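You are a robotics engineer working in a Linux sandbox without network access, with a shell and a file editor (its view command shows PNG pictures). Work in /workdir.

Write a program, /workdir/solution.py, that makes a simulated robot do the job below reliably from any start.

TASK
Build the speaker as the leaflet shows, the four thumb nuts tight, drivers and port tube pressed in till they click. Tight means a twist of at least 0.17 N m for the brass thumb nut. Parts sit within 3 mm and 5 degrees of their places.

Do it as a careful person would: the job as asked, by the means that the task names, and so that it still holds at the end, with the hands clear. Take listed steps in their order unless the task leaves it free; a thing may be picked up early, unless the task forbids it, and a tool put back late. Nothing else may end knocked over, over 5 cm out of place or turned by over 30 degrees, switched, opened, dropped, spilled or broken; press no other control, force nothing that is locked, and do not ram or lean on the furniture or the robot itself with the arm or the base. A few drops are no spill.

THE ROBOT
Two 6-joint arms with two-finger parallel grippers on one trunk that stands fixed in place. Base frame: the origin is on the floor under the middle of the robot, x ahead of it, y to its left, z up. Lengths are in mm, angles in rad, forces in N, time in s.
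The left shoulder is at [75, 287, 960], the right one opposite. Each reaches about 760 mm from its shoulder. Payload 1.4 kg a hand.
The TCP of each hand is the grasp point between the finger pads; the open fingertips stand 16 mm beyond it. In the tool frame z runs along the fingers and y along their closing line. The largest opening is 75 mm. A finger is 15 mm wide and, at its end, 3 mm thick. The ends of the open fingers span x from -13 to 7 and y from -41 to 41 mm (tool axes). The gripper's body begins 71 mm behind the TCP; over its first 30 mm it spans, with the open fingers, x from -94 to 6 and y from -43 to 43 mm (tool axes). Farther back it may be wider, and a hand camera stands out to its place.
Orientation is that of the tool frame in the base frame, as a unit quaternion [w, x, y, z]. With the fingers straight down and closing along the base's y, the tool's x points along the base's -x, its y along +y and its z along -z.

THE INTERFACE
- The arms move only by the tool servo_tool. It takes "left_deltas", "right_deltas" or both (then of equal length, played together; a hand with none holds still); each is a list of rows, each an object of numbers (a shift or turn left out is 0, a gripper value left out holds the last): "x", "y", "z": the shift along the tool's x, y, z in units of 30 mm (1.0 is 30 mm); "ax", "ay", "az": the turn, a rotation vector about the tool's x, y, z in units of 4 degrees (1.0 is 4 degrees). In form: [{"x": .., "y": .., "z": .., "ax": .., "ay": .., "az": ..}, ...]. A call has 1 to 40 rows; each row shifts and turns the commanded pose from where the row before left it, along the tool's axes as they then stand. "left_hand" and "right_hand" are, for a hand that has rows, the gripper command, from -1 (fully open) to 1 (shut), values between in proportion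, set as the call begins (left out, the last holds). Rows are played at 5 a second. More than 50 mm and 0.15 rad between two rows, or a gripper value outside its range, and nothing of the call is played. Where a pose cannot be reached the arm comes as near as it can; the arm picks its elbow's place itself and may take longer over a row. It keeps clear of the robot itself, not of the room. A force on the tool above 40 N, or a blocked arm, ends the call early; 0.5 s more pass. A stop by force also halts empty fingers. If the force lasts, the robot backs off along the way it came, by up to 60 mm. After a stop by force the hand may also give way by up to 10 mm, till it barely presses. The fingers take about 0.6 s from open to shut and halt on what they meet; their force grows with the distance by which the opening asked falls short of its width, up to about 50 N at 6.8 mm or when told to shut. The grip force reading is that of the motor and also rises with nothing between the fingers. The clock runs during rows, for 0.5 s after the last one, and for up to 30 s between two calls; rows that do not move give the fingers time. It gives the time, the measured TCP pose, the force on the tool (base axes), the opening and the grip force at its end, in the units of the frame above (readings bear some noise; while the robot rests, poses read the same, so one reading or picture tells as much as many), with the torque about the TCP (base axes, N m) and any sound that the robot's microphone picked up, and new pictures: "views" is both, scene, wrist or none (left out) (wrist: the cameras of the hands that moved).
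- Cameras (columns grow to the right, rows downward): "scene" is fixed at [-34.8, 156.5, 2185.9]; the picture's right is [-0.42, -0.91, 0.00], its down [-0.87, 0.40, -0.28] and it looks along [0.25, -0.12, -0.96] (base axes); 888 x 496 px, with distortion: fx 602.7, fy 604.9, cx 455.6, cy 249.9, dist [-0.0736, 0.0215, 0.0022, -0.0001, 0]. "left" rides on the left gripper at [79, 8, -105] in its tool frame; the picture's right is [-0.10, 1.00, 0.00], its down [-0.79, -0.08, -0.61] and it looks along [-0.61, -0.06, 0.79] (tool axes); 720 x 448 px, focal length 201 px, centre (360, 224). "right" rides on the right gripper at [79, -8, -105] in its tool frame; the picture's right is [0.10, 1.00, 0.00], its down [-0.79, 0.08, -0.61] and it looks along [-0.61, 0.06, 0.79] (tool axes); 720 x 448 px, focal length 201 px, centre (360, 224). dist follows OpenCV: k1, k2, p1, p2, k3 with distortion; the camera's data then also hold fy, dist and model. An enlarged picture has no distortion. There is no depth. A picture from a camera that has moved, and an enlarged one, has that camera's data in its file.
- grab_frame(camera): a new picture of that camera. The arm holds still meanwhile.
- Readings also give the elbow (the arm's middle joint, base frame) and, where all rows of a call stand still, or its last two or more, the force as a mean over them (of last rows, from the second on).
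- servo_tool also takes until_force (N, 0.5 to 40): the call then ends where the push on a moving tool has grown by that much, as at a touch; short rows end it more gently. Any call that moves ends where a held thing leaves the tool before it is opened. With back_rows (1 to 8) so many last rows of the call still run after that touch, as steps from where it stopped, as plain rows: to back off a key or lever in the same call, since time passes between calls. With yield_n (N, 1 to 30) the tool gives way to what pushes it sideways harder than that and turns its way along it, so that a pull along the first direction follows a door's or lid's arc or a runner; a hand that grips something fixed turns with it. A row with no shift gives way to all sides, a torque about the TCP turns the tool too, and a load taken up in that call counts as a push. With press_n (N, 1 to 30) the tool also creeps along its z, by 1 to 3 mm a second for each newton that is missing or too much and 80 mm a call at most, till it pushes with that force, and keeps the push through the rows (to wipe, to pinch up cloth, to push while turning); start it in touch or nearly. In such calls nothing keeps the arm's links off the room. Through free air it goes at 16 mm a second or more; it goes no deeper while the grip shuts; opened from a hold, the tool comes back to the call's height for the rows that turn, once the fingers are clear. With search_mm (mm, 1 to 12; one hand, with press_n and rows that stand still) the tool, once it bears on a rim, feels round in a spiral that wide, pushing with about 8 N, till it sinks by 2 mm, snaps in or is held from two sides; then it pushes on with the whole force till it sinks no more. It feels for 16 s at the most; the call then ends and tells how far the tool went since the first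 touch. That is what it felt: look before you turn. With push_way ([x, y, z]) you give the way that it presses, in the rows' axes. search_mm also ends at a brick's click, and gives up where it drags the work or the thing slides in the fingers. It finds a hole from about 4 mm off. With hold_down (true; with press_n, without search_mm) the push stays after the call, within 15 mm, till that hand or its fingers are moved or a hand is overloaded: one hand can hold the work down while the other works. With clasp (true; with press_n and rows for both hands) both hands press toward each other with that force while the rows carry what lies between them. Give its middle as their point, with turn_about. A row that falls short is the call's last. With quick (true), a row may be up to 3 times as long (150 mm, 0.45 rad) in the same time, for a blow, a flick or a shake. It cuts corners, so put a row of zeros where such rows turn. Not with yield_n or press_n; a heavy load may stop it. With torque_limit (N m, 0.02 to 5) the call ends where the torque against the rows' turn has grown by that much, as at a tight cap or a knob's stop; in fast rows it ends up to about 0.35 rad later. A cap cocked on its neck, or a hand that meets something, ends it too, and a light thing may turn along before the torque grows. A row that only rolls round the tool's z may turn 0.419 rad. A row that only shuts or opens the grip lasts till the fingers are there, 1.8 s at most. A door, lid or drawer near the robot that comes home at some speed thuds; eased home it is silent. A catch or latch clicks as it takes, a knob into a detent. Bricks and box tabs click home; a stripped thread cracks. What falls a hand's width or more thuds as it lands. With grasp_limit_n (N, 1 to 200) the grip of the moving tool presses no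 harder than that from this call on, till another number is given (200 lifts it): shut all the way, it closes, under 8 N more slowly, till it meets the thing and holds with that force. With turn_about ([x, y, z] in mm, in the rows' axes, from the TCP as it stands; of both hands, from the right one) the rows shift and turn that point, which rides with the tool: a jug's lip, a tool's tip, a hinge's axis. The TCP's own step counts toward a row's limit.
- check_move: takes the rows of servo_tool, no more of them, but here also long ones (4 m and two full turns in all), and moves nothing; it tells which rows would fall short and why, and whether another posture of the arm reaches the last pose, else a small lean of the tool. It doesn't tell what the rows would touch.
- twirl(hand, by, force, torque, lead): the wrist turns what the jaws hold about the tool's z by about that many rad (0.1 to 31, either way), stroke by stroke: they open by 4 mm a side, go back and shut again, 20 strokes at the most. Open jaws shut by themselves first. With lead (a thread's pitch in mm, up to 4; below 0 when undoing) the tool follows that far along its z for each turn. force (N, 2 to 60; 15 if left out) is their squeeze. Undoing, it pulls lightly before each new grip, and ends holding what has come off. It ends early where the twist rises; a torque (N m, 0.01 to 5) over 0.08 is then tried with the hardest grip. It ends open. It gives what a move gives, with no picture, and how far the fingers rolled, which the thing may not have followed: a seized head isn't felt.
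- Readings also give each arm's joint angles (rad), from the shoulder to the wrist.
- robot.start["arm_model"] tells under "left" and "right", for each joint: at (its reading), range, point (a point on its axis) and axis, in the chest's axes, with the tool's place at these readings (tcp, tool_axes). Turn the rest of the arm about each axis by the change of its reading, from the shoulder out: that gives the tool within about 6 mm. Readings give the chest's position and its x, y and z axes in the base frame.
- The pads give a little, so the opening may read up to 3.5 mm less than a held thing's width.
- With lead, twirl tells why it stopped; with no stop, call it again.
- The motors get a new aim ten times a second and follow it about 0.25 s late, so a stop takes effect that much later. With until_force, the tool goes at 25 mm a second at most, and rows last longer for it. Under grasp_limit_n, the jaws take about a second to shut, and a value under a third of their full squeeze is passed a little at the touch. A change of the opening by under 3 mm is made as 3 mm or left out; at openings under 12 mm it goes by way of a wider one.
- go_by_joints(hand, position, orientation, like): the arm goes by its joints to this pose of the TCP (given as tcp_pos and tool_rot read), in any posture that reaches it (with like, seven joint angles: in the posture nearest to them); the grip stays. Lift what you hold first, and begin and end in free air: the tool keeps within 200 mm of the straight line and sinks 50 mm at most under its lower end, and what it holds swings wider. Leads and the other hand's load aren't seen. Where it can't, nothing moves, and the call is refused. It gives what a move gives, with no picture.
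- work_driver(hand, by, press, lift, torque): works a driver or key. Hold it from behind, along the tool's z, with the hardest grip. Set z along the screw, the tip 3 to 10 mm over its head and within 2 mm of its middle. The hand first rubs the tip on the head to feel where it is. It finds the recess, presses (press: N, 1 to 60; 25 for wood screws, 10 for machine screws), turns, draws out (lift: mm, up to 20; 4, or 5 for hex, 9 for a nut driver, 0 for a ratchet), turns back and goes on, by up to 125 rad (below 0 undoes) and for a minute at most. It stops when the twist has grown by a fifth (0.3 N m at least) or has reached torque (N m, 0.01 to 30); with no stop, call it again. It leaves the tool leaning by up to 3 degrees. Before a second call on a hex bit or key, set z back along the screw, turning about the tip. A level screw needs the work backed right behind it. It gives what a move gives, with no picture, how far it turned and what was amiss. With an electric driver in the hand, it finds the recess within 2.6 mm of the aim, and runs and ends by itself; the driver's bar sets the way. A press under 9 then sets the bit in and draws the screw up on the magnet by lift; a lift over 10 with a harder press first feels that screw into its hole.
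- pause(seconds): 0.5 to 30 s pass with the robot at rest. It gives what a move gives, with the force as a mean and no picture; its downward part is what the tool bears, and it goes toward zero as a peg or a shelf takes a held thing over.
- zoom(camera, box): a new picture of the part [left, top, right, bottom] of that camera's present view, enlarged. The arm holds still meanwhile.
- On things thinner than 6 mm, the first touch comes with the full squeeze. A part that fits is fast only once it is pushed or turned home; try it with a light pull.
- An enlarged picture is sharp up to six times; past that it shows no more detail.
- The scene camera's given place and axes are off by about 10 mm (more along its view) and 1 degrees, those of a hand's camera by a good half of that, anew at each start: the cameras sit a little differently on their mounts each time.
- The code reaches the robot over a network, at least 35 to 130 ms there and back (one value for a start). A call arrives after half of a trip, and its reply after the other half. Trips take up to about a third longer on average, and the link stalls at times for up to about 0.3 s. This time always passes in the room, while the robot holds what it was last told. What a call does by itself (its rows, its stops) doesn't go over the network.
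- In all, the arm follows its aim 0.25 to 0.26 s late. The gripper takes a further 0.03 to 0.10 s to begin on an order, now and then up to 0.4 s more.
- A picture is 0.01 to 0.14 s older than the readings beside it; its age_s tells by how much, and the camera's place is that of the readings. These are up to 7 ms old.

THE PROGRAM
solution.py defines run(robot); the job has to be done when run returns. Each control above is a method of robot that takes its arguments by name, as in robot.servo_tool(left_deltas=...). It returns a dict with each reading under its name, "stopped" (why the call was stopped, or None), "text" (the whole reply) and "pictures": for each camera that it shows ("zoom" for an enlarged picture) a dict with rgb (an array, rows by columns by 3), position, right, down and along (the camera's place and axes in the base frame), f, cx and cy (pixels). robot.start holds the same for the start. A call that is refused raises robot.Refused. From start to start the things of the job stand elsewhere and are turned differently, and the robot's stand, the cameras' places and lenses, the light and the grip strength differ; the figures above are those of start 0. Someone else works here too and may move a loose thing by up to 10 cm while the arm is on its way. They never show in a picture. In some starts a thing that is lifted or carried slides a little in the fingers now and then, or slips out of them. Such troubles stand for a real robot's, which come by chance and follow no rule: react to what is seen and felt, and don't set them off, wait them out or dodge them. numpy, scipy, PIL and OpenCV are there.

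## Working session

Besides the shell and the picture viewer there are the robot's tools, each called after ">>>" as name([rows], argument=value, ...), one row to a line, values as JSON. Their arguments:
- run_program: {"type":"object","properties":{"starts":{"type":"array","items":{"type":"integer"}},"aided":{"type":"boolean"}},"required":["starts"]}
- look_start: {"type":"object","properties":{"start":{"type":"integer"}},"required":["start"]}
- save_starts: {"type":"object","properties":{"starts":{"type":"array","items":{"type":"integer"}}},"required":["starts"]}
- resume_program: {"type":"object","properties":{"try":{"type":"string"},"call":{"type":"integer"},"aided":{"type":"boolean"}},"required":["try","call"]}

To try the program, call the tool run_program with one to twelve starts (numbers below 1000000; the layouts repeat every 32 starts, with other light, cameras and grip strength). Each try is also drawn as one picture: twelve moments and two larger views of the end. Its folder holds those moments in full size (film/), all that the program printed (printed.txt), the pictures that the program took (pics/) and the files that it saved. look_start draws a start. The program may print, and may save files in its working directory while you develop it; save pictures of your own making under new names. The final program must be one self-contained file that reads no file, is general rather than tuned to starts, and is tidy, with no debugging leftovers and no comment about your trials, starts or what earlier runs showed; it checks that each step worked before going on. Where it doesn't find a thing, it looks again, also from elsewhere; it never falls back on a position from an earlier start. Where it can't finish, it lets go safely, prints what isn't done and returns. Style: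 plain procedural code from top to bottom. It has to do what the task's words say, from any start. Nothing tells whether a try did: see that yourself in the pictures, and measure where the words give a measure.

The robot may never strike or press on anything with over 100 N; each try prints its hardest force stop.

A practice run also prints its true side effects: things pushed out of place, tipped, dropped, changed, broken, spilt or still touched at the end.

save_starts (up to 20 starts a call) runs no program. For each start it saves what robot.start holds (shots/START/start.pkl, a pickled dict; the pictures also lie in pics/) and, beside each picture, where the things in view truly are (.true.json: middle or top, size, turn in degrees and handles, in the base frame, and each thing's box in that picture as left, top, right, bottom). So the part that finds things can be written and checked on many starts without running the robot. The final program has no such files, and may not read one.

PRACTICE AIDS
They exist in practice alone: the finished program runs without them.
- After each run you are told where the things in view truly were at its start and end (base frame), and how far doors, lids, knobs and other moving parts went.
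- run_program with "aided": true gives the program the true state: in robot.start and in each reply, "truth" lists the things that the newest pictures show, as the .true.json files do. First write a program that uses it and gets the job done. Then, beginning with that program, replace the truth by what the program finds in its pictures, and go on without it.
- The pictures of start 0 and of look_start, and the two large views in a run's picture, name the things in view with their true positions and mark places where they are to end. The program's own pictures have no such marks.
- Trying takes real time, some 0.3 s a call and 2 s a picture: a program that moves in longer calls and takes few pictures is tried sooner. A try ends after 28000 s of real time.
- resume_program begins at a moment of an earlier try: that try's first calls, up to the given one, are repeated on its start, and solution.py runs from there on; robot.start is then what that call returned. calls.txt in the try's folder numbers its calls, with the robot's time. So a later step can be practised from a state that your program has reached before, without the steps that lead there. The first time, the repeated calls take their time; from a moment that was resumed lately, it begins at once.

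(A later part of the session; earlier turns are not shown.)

View /workdir/dev/sheet0.png

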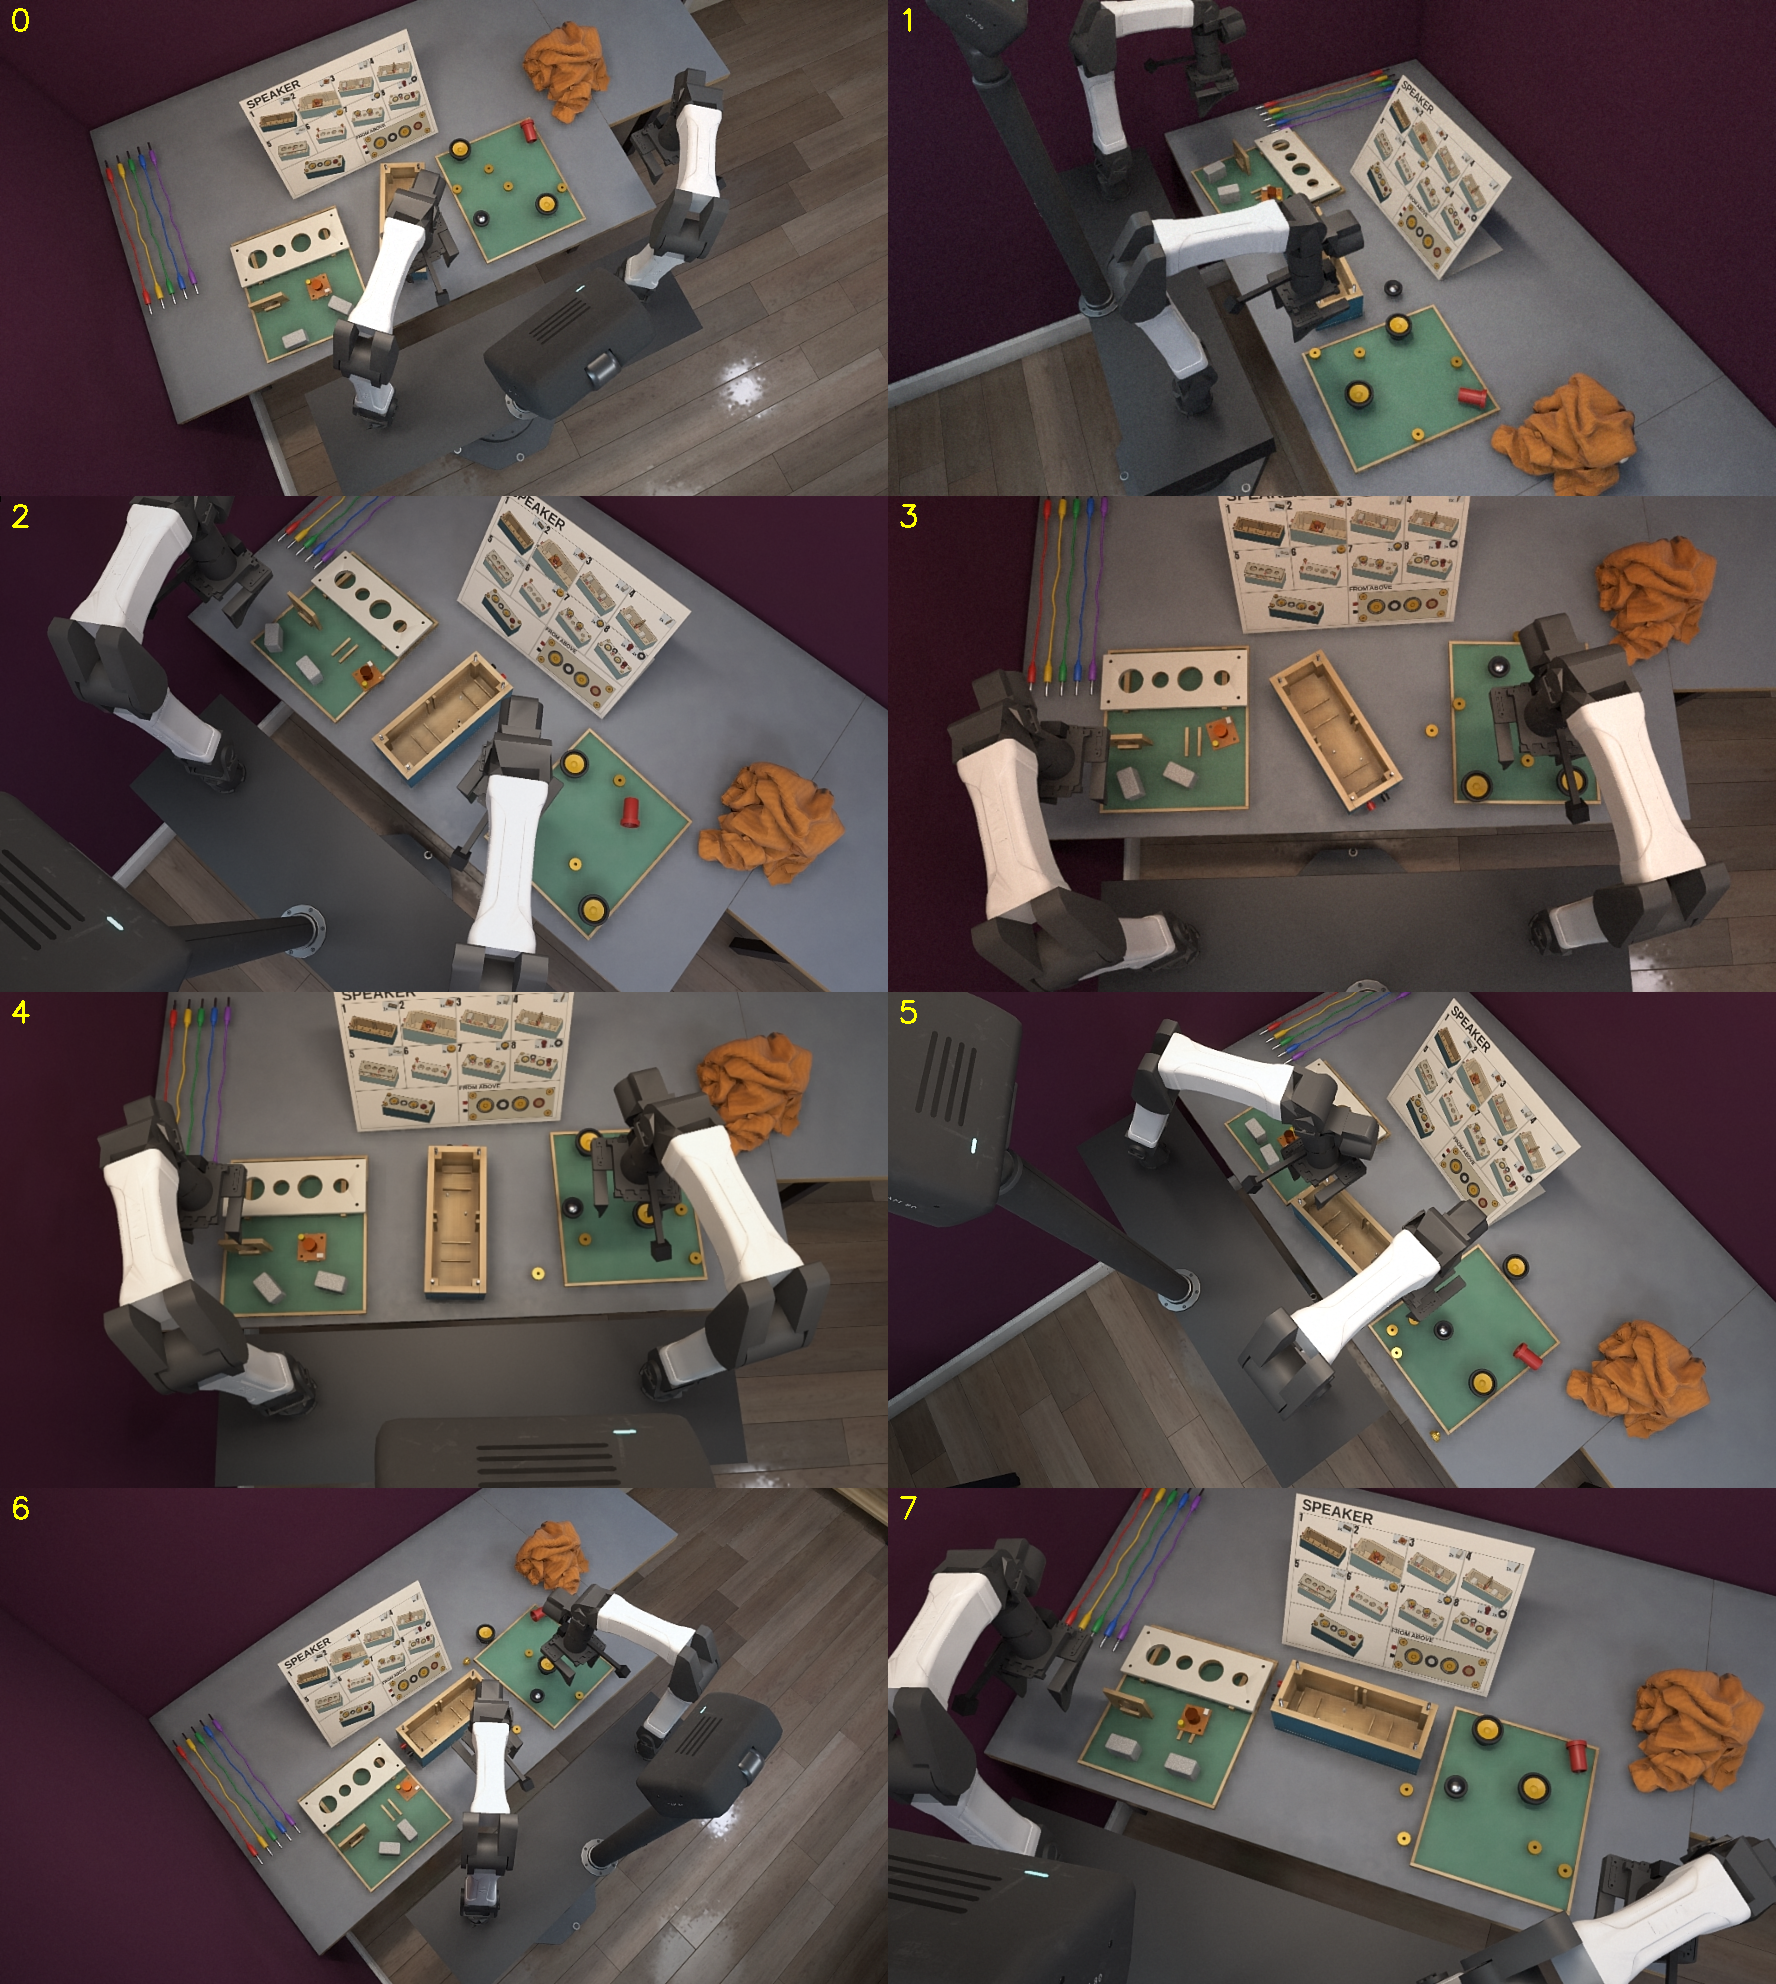

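View /workdir/dev/sheet8.png

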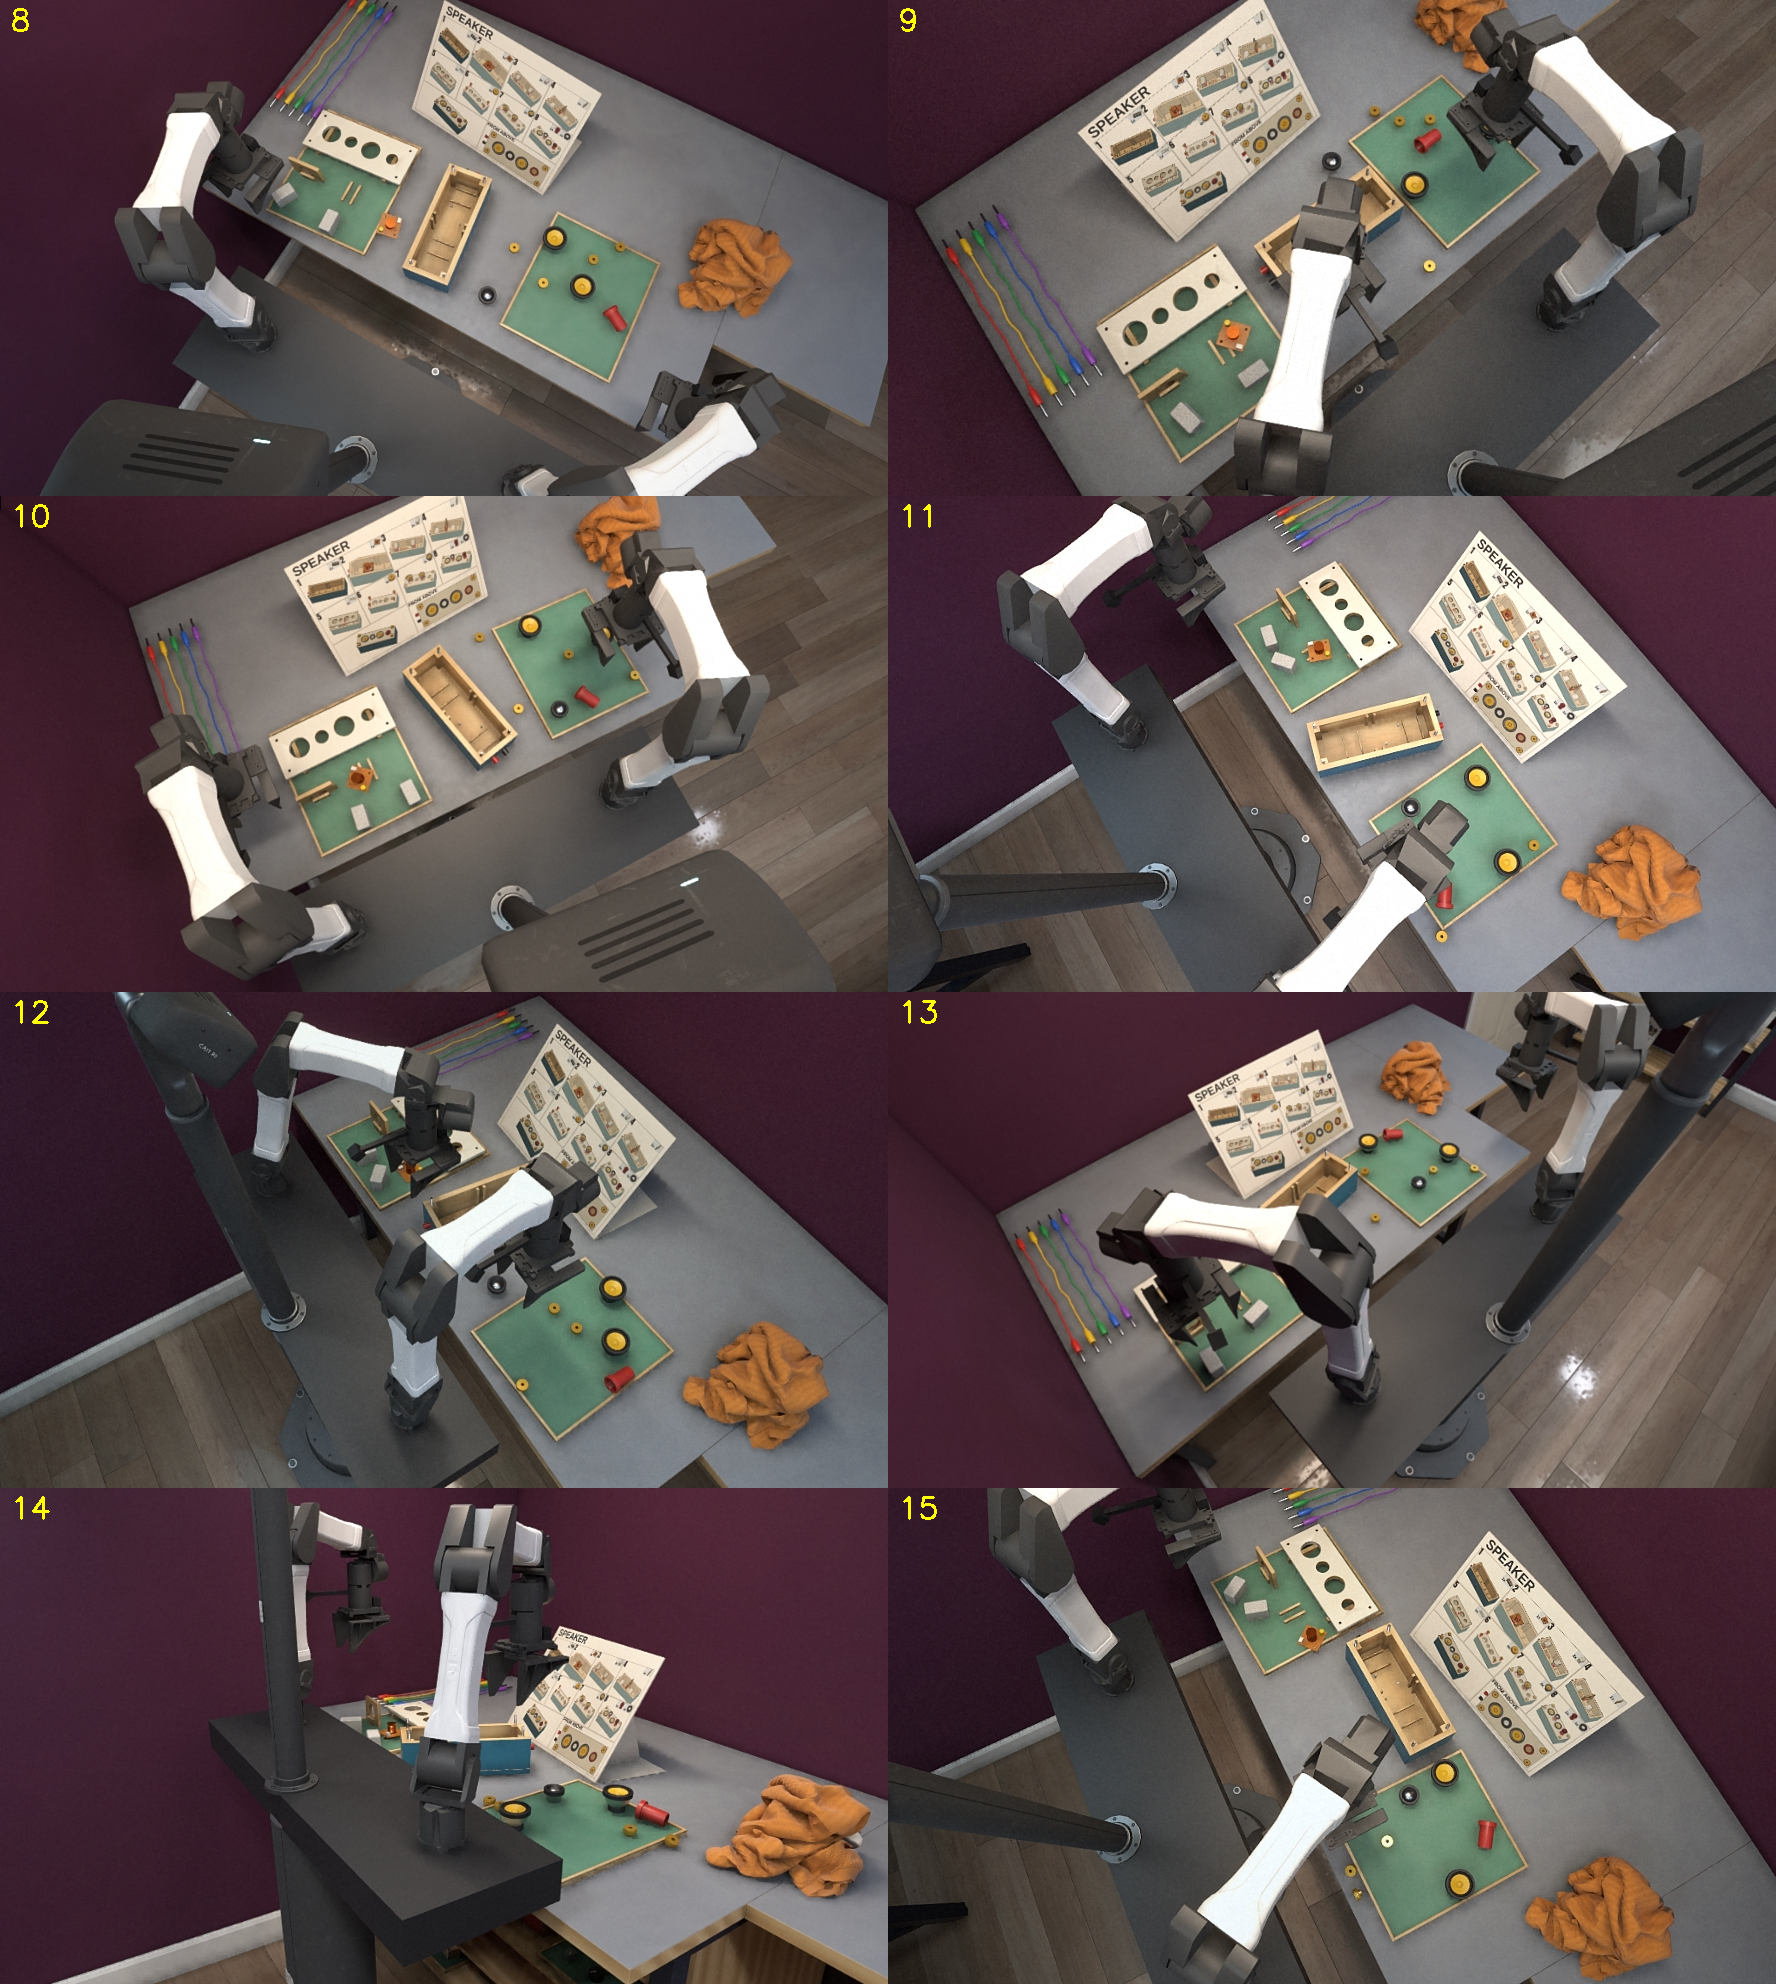

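```bash
cd /workdir; cat > solution.py <<'E'
import numpy as np, cv2
def run(robot):
    def z(name, cam, box):
        r = robot.zoom(camera=cam, box=box)
        p = r['pictures']['zoom']
        print(name, p['rgb'].shape, p['f'], p['cx'], p['cy'], r['time_s'], list(p.keys()))
        cv2.imwrite(name+'.png', p['rgb'][:,:,::-1])
    print(dir(robot))
    z('leaf','scene',[380,0,660,220])
    z('leafa','scene',[400,20,520,110])
    z('leafb','scene',[510,45,640,130])
    z('leafc','scene',[390,80,520,180])
    z('leafd','scene',[490,105,630,215])
    z('cab','scene',[370,160,560,300])
    z('b1','scene',[180,130,400,330])
    z('b2','scene',[510,210,720,430])
E
```

```text
(no output)
```

>>> run_program(starts=[7])

```text
start 7: the program crashed; ended at 0 s after 1 calls; force stops 0; side effects: none; picture: runs/004_start7/film.png
truly, at the start (base frame, mm): speaker cabinet middle [508.0, -43.0, 794.0], turned -92.0 degrees; crossover middle [423.0, 239.0, 770.0], turned 3.0 degrees; window brace middle [406.0, 361.0, 782.0], turned -91.0 degrees; damping pad middle [326.0, 337.0, 768.0], turned -1.0 degrees; damping pad middle [324.0, 217.0, 768.0], turned -1.0 degrees; speaker baffle middle [523.0, 275.0, 768.0], turned -91.0 degrees; woofer middle [559.0, -290.0, 768.0], turned 147.0 degrees; woofer middle [474.0, -394.0, 768.0], turned -26.0 degrees; tweeter middle [440.0, -262.0, 761.0], turned -176.0 degrees; port tube middle [567.0, -462.0, 765.0], turned -161.0 degrees; brass thumb nut middle [414.0, -180.0, 747.0], turned -150.0 degrees; brass thumb nut middle [326.0, -200.0, 747.0], turned -141.0 degrees; brass thumb nut middle [378.0, -420.0, 755.0], turned 2.0 degrees; brass thumb nut middle [354.0, -478.0, 755.0], turned -137.0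 degrees; cabinet parts board middle [435.0, 276.0, 753.0], turned -91.0 degrees; purple plug middle [552.0, 464.0, 747.0], turned -90.0 degrees
truly, at the end (base frame, mm): speaker cabinet middle [508.0, -43.0, 794.0], turned -92.0 degrees; crossover middle [423.0, 239.0, 770.0], turned 3.0 degrees; window brace middle [406.0, 361.0, 782.0], turned -91.0 degrees; damping pad middle [326.0, 337.0, 768.0], turned -1.0 degrees; damping pad middle [324.0, 217.0, 768.0], turned -1.0 degrees; speaker baffle middle [523.0, 275.0, 768.0], turned -91.0 degrees; woofer middle [559.0, -290.0, 768.0], turned 147.0 degrees; woofer middle [474.0, -394.0, 768.0], turned -26.0 degrees; tweeter middle [440.0, -262.0, 761.0], turned -176.0 degrees; port tube middle [567.0, -462.0, 765.0], turned -161.0 degrees; brass thumb nut middle [414.0, -180.0, 747.0], turned -150.0 degrees; brass thumb nut middle [326.0, -200.0, 747.0], turned -141.0 degrees; brass thumb nut middle [378.0, -420.0, 755.0], turned 2.0 degrees; brass thumb nut middle [354.0, -478.0, 755.0], turned -137.0 degrees; cabinet parts board middle [435.0, 276.0, 753.0], turned -91.0 degrees; purple plug middle [552.0, 464.0, 747.0], turned -90.0 degrees
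['Refused', '__class__', '__delattr__', '__dict__', '__dir__', '__doc__', '__eq__', '__firstlineno__', '__format__', '__ge__', '__getattr__', '__getattribute__', '__getstate__', '__gt__', '__hash__', '__init__', '__init_subclass__', '__le__', '__lt__', '__module__', '__ne__', '__new__', '__reduce__', '__reduce_ex__', '__repr__', '__setattr__', '__sizeof__', '__static_attributes__', '__str__', '__subclasshook__', '__weakref__', '_answer', '_n', 'start']
Traceback (most recent call last):
  File "solution.py", line 9, in run
    z('leaf','scene',[380,0,660,220])
    ~^^^^^^^^^^^^^^^^^^^^^^^^^^^^^^^^
  File "solution.py", line 6, in z
    print(name, p['rgb'].shape, p['f'], p['cx'], p['cy'], r['time_s'], list(p.keys()))
                                                          ~^^^^^^^^^^
KeyError: 'time_s'
```

```bash
cd /workdir; sed -i "s/r\['time_s'\]/list(r.keys())/" solution.py; ls -R runs/004_start7 | head -30
```

```text
runs/004_start7:
calls.txt
film
film.png
pics
printed.txt
solution.py

runs/004_start7/film:
00_0s.png
01_0s.png
02_0s.png
03_0s.png
04_0s.png
05_0s.png
06_0s.png
07_0s.png
08_0s.png
09_0s.png
10_0s.png
11_0s.png

runs/004_start7/pics:
000_left.json
000_left.png
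000_right.json
000_right.png
000_scene.json
000_scene.png
001_zoom.json
```

>>> run_program(starts=[7])

```text
start 7: the program ran to its end; ended at 1 s after 8 calls; force stops 0; side effects: none; picture: runs/005_start7/film.png
truly, at the start (base frame, mm): speaker cabinet middle [508.0, -43.0, 794.0], turned -92.0 degrees; crossover middle [423.0, 239.0, 770.0], turned 3.0 degrees; window brace middle [406.0, 361.0, 782.0], turned -91.0 degrees; damping pad middle [326.0, 337.0, 768.0], turned -1.0 degrees; damping pad middle [324.0, 217.0, 768.0], turned -1.0 degrees; speaker baffle middle [523.0, 275.0, 768.0], turned -91.0 degrees; woofer middle [559.0, -290.0, 768.0], turned 147.0 degrees; woofer middle [474.0, -394.0, 768.0], turned -26.0 degrees; tweeter middle [440.0, -262.0, 761.0], turned -176.0 degrees; port tube middle [567.0, -462.0, 765.0], turned -161.0 degrees; brass thumb nut middle [414.0, -180.0, 747.0], turned -150.0 degrees; brass thumb nut middle [326.0, -200.0, 747.0], turned -141.0 degrees; brass thumb nut middle [378.0, -420.0, 755.0], turned 2.0 degrees; brass thumb nut middle [354.0, -478.0, 755.0], turned -137.0 degrees; cabinet parts board middle [435.0, 276.0, 753.0], turned -91.0 degrees; purple plug middle [552.0, 464.0, 747.0], turned -90.0 degrees
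truly, at the end (base frame, mm): speaker cabinet middle [508.0, -43.0, 794.0], turned -92.0 degrees; crossover middle [423.0, 239.0, 770.0], turned 3.0 degrees; window brace middle [406.0, 361.0, 782.0], turned -91.0 degrees; damping pad middle [326.0, 337.0, 768.0], turned -1.0 degrees; damping pad middle [324.0, 217.0, 768.0], turned -1.0 degrees; speaker baffle middle [523.0, 275.0, 768.0], turned -91.0 degrees; woofer middle [559.0, -290.0, 768.0], turned 147.0 degrees; woofer middle [474.0, -394.0, 768.0], turned -26.0 degrees; tweeter middle [440.0, -262.0, 761.0], turned -176.0 degrees; port tube middle [567.0, -462.0, 765.0], turned -161.0 degrees; brass thumb nut middle [414.0, -180.0, 747.0], turned -150.0 degrees; brass thumb nut middle [326.0, -200.0, 747.0], turned -141.0 degrees; brass thumb nut middle [378.0, -420.0, 755.0], turned 2.0 degrees; brass thumb nut middle [354.0, -478.0, 755.0], turned -137.0 degrees; cabinet parts board middle [435.0, 276.0, 753.0], turned -91.0 degrees; purple plug middle [552.0, 464.0, 747.0], turned -90.0 degrees
['Refused', '__class__', '__delattr__', '__dict__', '__dir__', '__doc__', '__eq__', '__firstlineno__', '__format__', '__ge__', '__getattr__', '__getattribute__', '__getstate__', '__gt__', '__hash__', '__init__', '__init_subclass__', '__le__', '__lt__', '__module__', '__ne__', '__new__', '__reduce__', '__reduce_ex__', '__repr__', '__setattr__', '__sizeof__', '__static_attributes__', '__str__', '__subclasshook__', '__weakref__', '_answer', '_n', 'start']
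leaf (498, 888, 3) 1405.5 297.5 564.4 ['stopped', 'text', '2.22 times; it has an f, cx and cy of its own', 'pictures'] ['position', 'right', 'down', 'along', 'f', 'cx', 'cy', 'age_s', 'rgb']
leafa (498, 888, 3) 3435.0 419.7 1257.7 ['stopped', 'text', '5.42 times; it has an f, cx and cy of its own', 'pictures'] ['position', 'right', 'down', 'along', 'f', 'cx', 'cy', 'age_s', 'rgb']
leafb (498, 888, 3) 3606.6 -244.2 1181.0 ['stopped', 'text', '5.69 times; it has an f, cx and cy of its own', 'pictures'] ['position', 'right', 'down', 'along', 'f', 'cx', 'cy', 'age_s', 'rgb']
leafc (498, 888, 3) 3131.2 446.9 843.1 ['stopped', 'text', '4.94 times; it has an f, cx and cy of its own', 'pictures'] ['position', 'right', 'down', 'along', 'f', 'cx', 'cy', 'age_s', 'rgb']
leafd (498, 888, 3) 2839.1 -27.9 654.2 ['stopped', 'text', '4.48 times; it has an f, cx and cy of its own', 'pictures'] ['position', 'right', 'down', 'along', 'f', 'cx', 'cy', 'age_s', 'rgb']
cab (498, 888, 3) 2255.0 410.2 320.3 ['stopped', 'text', '3.56 times; it has an f, cx and cy of its own', 'pictures'] ['position', 'right', 'down', 'along', 'f', 'cx', 'cy', 'age_s', 'rgb']
b1 (498, 888, 3) 1559.7 857.2 299.8 ['stopped', 'text', '2.46 times; it has an f, cx and cy of its own', 'pictures'] ['position', 'right', 'down', 'along', 'f', 'cx', 'cy', 'age_s', 'rgb']
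b2 (498, 888, 3) 1417.9 82.2 90.7 ['stopped', 'text', '2.24 times; it has an f, cx and cy of its own', 'pictures'] ['position', 'right', 'down', 'along', 'f', 'cx', 'cy', 'age_s', 'rgb']
```

```bash
cd /workdir/runs/005_start7; ls; cat calls.txt; python3 -c "
import cv2,numpy as np
r=lambda n:cv2.imread(n+'.png')
cv2.imwrite('/workdir/dev/a.png',np.vstack([np.hstack([r('leafa'),r('leafb')]),np.hstack([r('leafc'),r('leafd')])]))
cv2.imwrite('/workdir/dev/b.png',np.vstack([np.hstack([r('leaf'),r('cab')]),np.hstack([r('b1'),r('b2')])]))
"
```

```text
b1.png
b2.png
cab.png
calls.txt
film
film.png
leaf.png
leafa.png
leafb.png
leafc.png
leafd.png
pics
printed.txt
solution.py
1 0.1 s zoom
2 0.2 s zoom
3 0.4 s zoom
4 0.5 s zoom
5 0.6 s zoom
6 0.8 s zoom
7 0.9 s zoom
8 1.0 s zoom
```

View /workdir/dev/a.png

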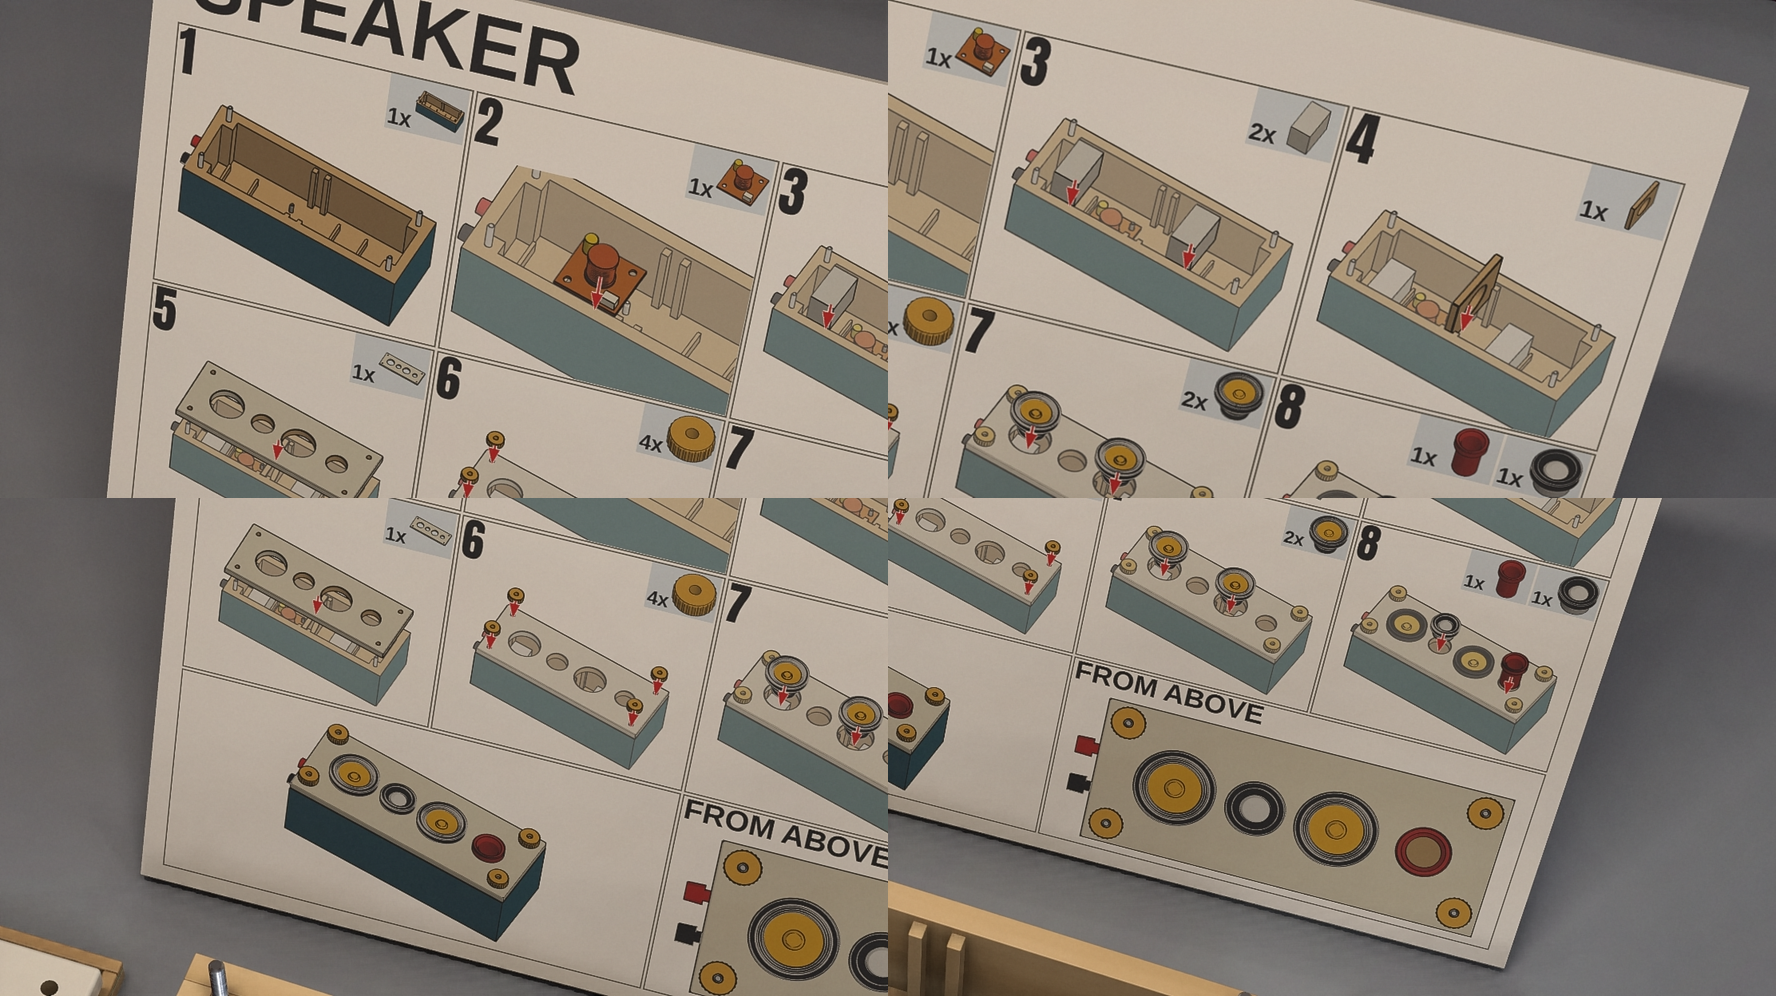

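View /workdir/dev/b.png

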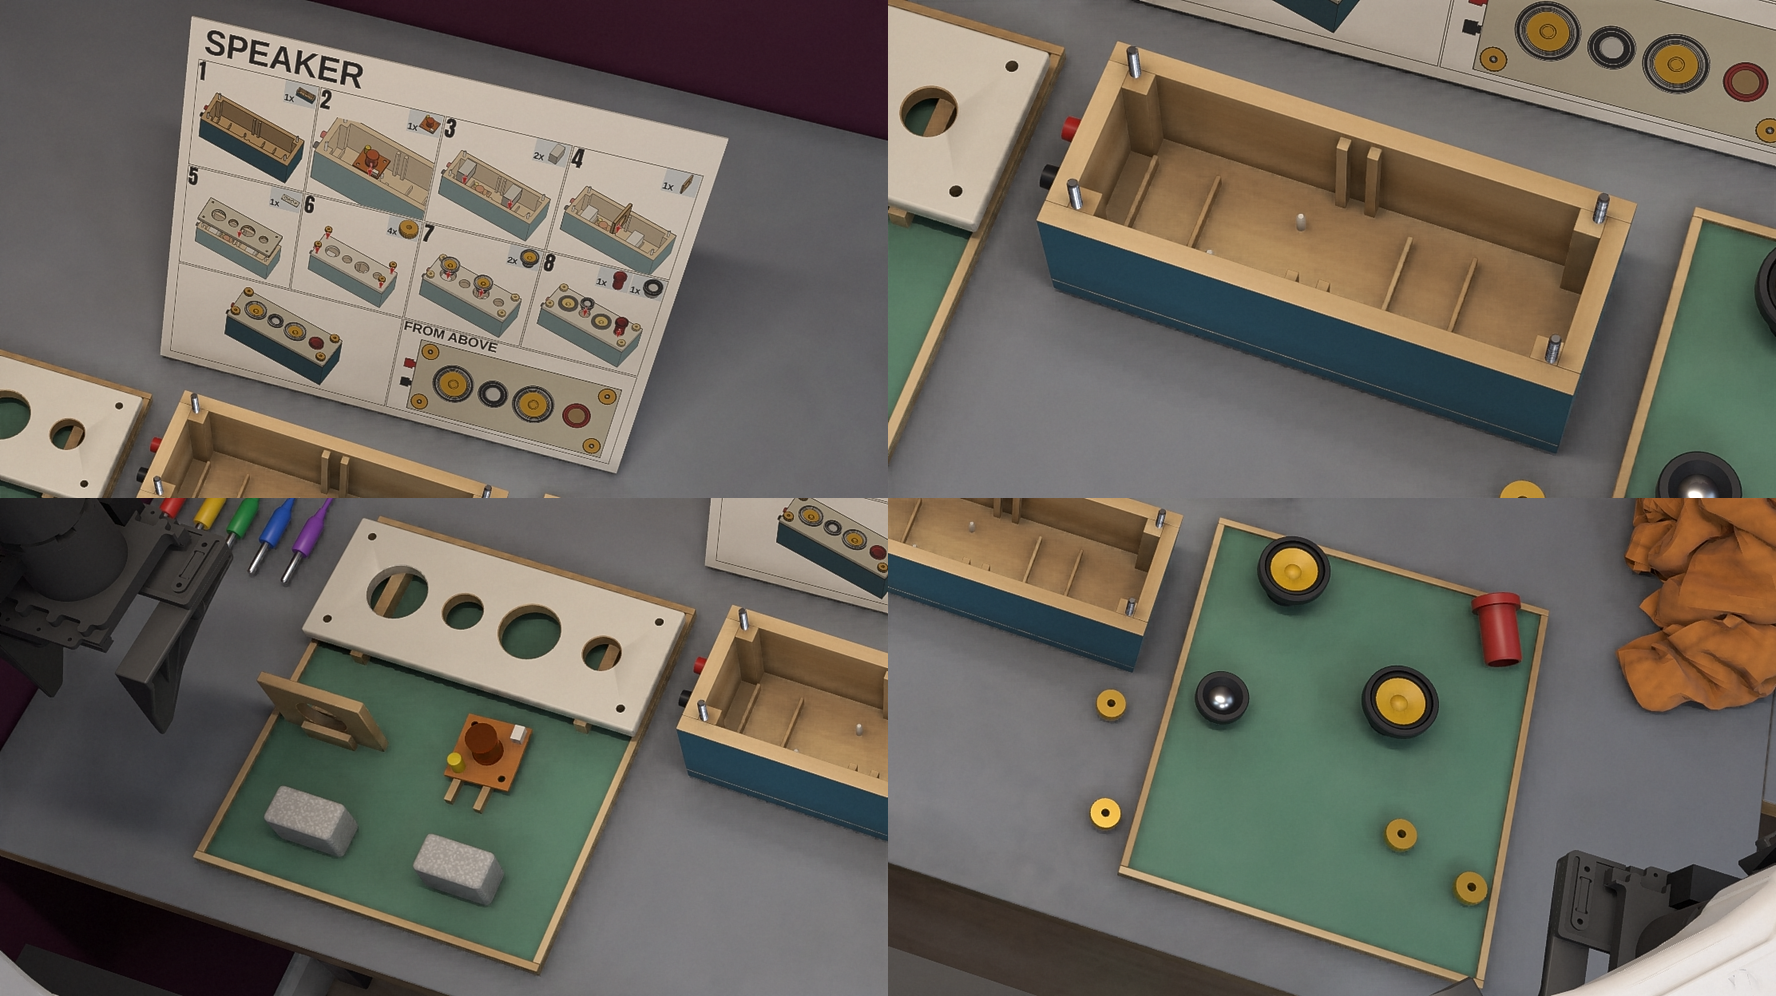

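```bash
cd /workdir
cat > dev/base.py <<'E'
import numpy as np, cv2, pickle, time
from scipy.spatial.transform import Rotation as Rot
np.set_printoptions(precision=2, suppress=True, linewidth=200)
LOG=[]
class G: pass
g=G()
def upd(r, name='', kw=None):
    if 'time_s' in r:
        g.r = {**g.r, **{k:v for k,v in r.items() if k!='pictures'}}
    LOG.append(dict(name=name, kw=kw, r={k:v for k,v in r.items() if k!='pictures'}, state=dict(g.r),
        pics={c:{k:v for k,v in p.items() if k!='rgb'} for c,p in (r.get('pictures') or {}).items()}))
    return r
def call(name, **kw):
    return upd(getattr(g.robot,name)(**kw), name, kw)
def init(robot):
    g.robot=robot; g.r={k:v for k,v in robot.start.items() if k!='pictures'}
    upd(robot.start,'start')
def save(): pickle.dump(LOG,open('log.pkl','wb'))
def pose(h):
    q=g.r[h+'_tool_rot']
    return np.array(g.r[h+'_tcp_pos'],float), Rot.from_quat([q[1],q[2],q[3],q[0]]).as_matrix()
DOWN=np.diag([-1.,1,-1])
def ori(yaw,tilt=0):
    return Rot.from_euler('z',yaw,degrees=True).as_matrix()@Rot.from_euler('y',-tilt,degrees=True).as_matrix()@DOWN
def rows_for(R0, dp, R1, step=30, astep=0.12, hold=0):
    rv=Rot.from_matrix(R0.T@R1).as_rotvec()
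    n=int(max(1,np.ceil(np.linalg.norm(dp)/step),np.ceil(np.linalg.norm(rv)/astep)))
    rows=[];R=R0
    for i in range(n):
        d=R.T@dp/n/30; a=np.degrees(rv)/n/4
        rows.append(dict(x=d[0],y=d[1],z=d[2],ax=a[0],ay=a[1],az=a[2]))
        R=R@Rot.from_rotvec(rv/n).as_matrix()
    return [{k:float(v) for k,v in r.items()} for r in rows]+[{'x':0.0}]*hold
def move(h,p,R=None,step=30,hold=1,**kw):
    p0,R0=pose(h)
    if R is None:R=R0
    rows=rows_for(R0,np.array(p,float)-p0,R,step,hold=hold)
    for i in range(0,len(rows),40):
        r=call('servo_tool',**{h+'_deltas':rows[i:i+40]},**kw)
        if r['stopped']: print('STOP',r['stopped']); break
    p1,R1=pose(h)
    print(f"t{g.r['time_s']} {h} to",np.array(p,float),'err',p1-p,np.degrees(Rot.from_matrix(R1@R.T).as_rotvec()),'F',g.r[h+'_force'],'w',g.r[h+'_width'])
    return r
def goto(h,p,R=None,n=2,**kw):
    if R is None:R=pose(h)[1]
    for i in range(n): r=move(h,p,R,**kw)
    return r
def zoom(cam,c=(360,224),k=1,name=None):
    w,hh=(888,496) if cam=='scene' else (720,448)
    c=[np.clip(c[0],w/2/k,w-w/2/k),np.clip(c[1],hh/2/k,hh-hh/2/k)]
    r=call('zoom',camera=cam,box=[float(c[0]-w/2/k),float(c[1]-hh/2/k),float(c[0]+w/2/k),float(c[1]+hh/2/k)])
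    return r['pictures']['zoom']
def grab(cam): return call('grab_frame',camera=cam)['pictures'][cam]
def proj(pic,P):
    d=np.array(P,float)-pic['position']
    return np.array([d@pic['right'],d@pic['down']]).T/np.atleast_1d(d@pic['along'])[...,None].squeeze()[...,None]*pic['f']+[pic['cx'],pic['cy']]
E
cat > dev/mk.sh <<'E'
#!/bin/bash
cd /workdir; cat dev/base.py $1 > solution.py
E
chmod +x dev/mk.sh
cat > dev/e1.py <<'E'
def run(robot):
    init(robot)
    t=time.time()
    print(robot.start.get('truth'))
    h='left'
    p,R=pose(h); print(p)
    r=move(h,[400,260,950],ori(0)); print(r['text'], list(r.keys()))
    for i in range(3): move(h,[400,260,950],ori(0))
    for i in range(2):
        call('servo_tool',left_deltas=[{'x':0}]*2); print(pose(h)[0])
    r=call('grab_frame',camera='left'); print(r['text'],list(r.keys()))
    for ax in 'xyz':
      for sgn in (1,-1):
        out=[]
        for i in range(8):
            p0=pose(h)[0]
            call('servo_tool',left_deltas=[{ax:sgn*1/30}]); out.append(pose(h)[0]-p0)
        print(ax,sgn,np.array(out).T)
    print('real',time.time()-t, g.r['time_s'])
    goto(h,[423,239,830],ori(0))
    pic=grab(h)
    zoom(h,proj(pic,[423,239,770]),4)
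    zoom(h,(360,224),1.8)
    goto(h,[400,300,880],ori(0))
    goto(h,[400,300,880],ori(80))
    pic=grab(h)
    zoom(h,proj(pic,[406,361,780]),3)
    goto(h,[380,200,950],ori(0))
    goto(h,[450,30,900],ori(-90))
    pic=grab(h)
    zoom(h,proj(pic,[508,0,780]),2)
    zoom(h,proj(pic,[508,0,750]),4)
    print('real',time.time()-t, g.r['time_s'])
    save()
E
dev/mk.sh dev/e1.py
```

```text
(no output)
```

>>> run_program(starts=[7], aided=true)

```text
start 7: the program ran to its end; ended at 65 s after 73 calls; force stops 0; side effects: none; picture: runs/006_start7/film.png
truly, at the start (base frame, mm): speaker cabinet middle [508.0, -43.0, 794.0], turned -92.0 degrees; crossover middle [423.0, 239.0, 770.0], turned 3.0 degrees; window brace middle [406.0, 361.0, 782.0], turned -91.0 degrees; damping pad middle [326.0, 337.0, 768.0], turned -1.0 degrees; damping pad middle [324.0, 217.0, 768.0], turned -1.0 degrees; speaker baffle middle [523.0, 275.0, 768.0], turned -91.0 degrees; woofer middle [559.0, -290.0, 768.0], turned 147.0 degrees; woofer middle [474.0, -394.0, 768.0], turned -26.0 degrees; tweeter middle [440.0, -262.0, 761.0], turned -176.0 degrees; port tube middle [567.0, -462.0, 765.0], turned -161.0 degrees; brass thumb nut middle [414.0, -180.0, 747.0], turned -150.0 degrees; brass thumb nut middle [326.0, -200.0, 747.0], turned -141.0 degrees; brass thumb nut middle [378.0, -420.0, 755.0], turned 2.0 degrees; brass thumb nut middle [354.0, -478.0, 755.0], turned -137.0 degrees; cabinet parts board middle [435.0, 276.0, 753.0], turned -91.0 degrees; purple plug middle [552.0, 464.0, 747.0], turned -90.0 degrees
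truly, at the end (base frame, mm): speaker cabinet middle [508.0, -43.0, 794.0], turned -92.0 degrees; crossover middle [423.0, 239.0, 770.0], turned 3.0 degrees; window brace middle [406.0, 361.0, 782.0], turned -91.0 degrees; damping pad middle [326.0, 337.0, 768.0], turned -1.0 degrees; damping pad middle [324.0, 217.0, 768.0], turned -1.0 degrees; speaker baffle middle [523.0, 275.0, 768.0], turned -91.0 degrees; woofer middle [559.0, -290.0, 768.0], turned 147.0 degrees; woofer middle [474.0, -394.0, 768.0], turned -26.0 degrees; tweeter middle [440.0, -262.0, 761.0], turned -176.0 degrees; port tube middle [567.0, -462.0, 765.0], turned -161.0 degrees; brass thumb nut middle [414.0, -180.0, 747.0], turned -150.0 degrees; brass thumb nut middle [326.0, -200.0, 747.0], turned -141.0 degrees; brass thumb nut middle [378.0, -420.0, 755.0], turned 2.0 degrees; brass thumb nut middle [354.0, -478.0, 755.0], turned -137.0 degrees; cabinet parts board middle [435.0, 276.0, 753.0], turned -91.0 degrees; speaker leaflet middle [738.0, -64.0, 873.0], turned -89.0 degrees
ft_joint angles', 'left_elbow', 'right_tcp_pos', 'right_tool_rot', 'right_force', 'right_wrist_torque', 'right_width', 'right_grasp_force', 'right_joint angles', 'right_elbow', "left joints allow a turn about the tool's z of", 'chest position', 'chest axes', 'truth', 'pictures']
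t3.0 left to [400. 260. 950.] err [ 1.6 -0.1 -0.7] [0.   0.11 0.  ] F [-1.6, 1.0, -1.4] w 74.9
t4.0 left to [400. 260. 950.] err [ 1.5  0.3 -0.2] [0.   0.11 0.  ] F [-1.1, 0.6, -0.1] w 74.9
t5.0 left to [400. 260. 950.] err [ 0.4 -0.7 -0.7] [ 0.11  0.34 -0.11] F [1.6, 0.5, 0.7] w 74.9
[400.4 259.3 949.3]
[400.4 259.3 949.3]
taken ['stopped', 'text', 'taken', 'truth', 'pictures']
x 1 [[-1.5 -0.8 -0.6 -1.9 -0.4 -0.6 -1.9 -0.7]
 [ 0.2  0.7 -1.3  0.4 -0.4  0.1  0.5 -0.4]
 [-0.2  0.6 -0.2 -0.2  0.5  0.2  0.1  0.1]]
x -1 [[ 0.   0.   1.5  1.   1.1  1.2  1.4  0.5]
 [ 0.1 -0.4  1.1 -0.7 -0.5  0.6 -0.4 -0.4]
 [-0.1  0.   1.2  0.2  0.   0.  -0.1  0.4]]
y 1 [[ 0.1  0.5  0.1  0.3  0.2 -0.5  0.3  0.1]
 [ 0.7  0.7  0.2  1.1  1.5  0.5  0.6  1.1]
 [-0.9  0.9 -0.2  0.  -0.2  0.5 -0.2 -0.2]]
y -1 [[-0.1  0.  -0.2  0.1 -0.1  0.  -0.1 -0.2]
 [ 0.  -0.3 -0.9 -0.4 -0.8 -0.8 -0.8 -1.2]
 [-0.1  0.   0.3  0.  -0.2 -0.1  0.1  0.5]]
z 1 [[ 0.5 -0.3 -0.1  0.8 -0.7  0.8 -0.2 -0.8]
 [-0.5 -0.1  0.1  0.   0.   0.  -0.3  0.3]
 [-0.3 -0.8 -0.1 -1.8 -0.8 -0.5 -1.2 -1.7]]
z -1 [[-0.2 -0.2  0.2  0.2  0.   0.7 -0.8  0. ]
 [ 0.1  0.1 -0.2  0.   0.1  0.  -0.4  0.4]
 [ 0.   0.2  0.7  0.6  1.7  0.7  0.4  0.5]]
real 29.16060447692871 45.9
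t47.7 left to [423. 239. 830.] err [ 1.5 -0.4  4.6] [ 0.   -0.34  0.  ] F [0.0, 0.2, 0.7] w 74.9
t48.7 left to [423. 239. 830.] err [-0.1 -0.1 -0.6] [ 0.   -0.11  0.  ] F [0.3, -0.4, 0.9] w 74.9
t50.5 left to [400. 300. 880.] err [ 2.7 -0.4 -4.4] [0.11 0.23 0.11] F [2.4, -0.2, 0.8] w 74.9
t51.5 left to [400. 300. 880.] err [-1.3  0.2 -0.5] [0.11 0.34 0.  ] F [0.8, -0.7, -0.8] w 74.9
t54.7 left to [400. 300. 880.] err [-2.3 -1.5  0.3] [-0.32  0.03 -0.39] F [2.0, 0.3, -0.5] w 74.9
t55.7 left to [400. 300. 880.] err [-1.4 -0.6  0.9] [-0.18 -0.15 -0.3 ] F [-0.8, -1.1, -0.9] w 74.9
t59.1 left to [380. 200. 950.] err [ 3.   2.  -0.6] [ 0.   -0.46  1.03] F [-4.8, 1.6, -2.1] w 74.9
t60.1 left to [380. 200. 950.] err [0.3 0.3 0.4] [0.11 0.23 0.23] F [-1.1, 0.2, -0.4] w 74.9
t63.7 left to [450.  30. 900.] err [ 4.4 -5.7 -1.1] [-1.62 -1.94  0.32] F [0.0, -1.3, -1.3] w 74.9
t64.5 left to [450.  30. 900.] err [ 3.8 -6.4 -1.3] [-1.62 -1.94  0.16] F [-1.9, 3.3, -0.5] w 74.9
real 45.840660095214844 64.5
```

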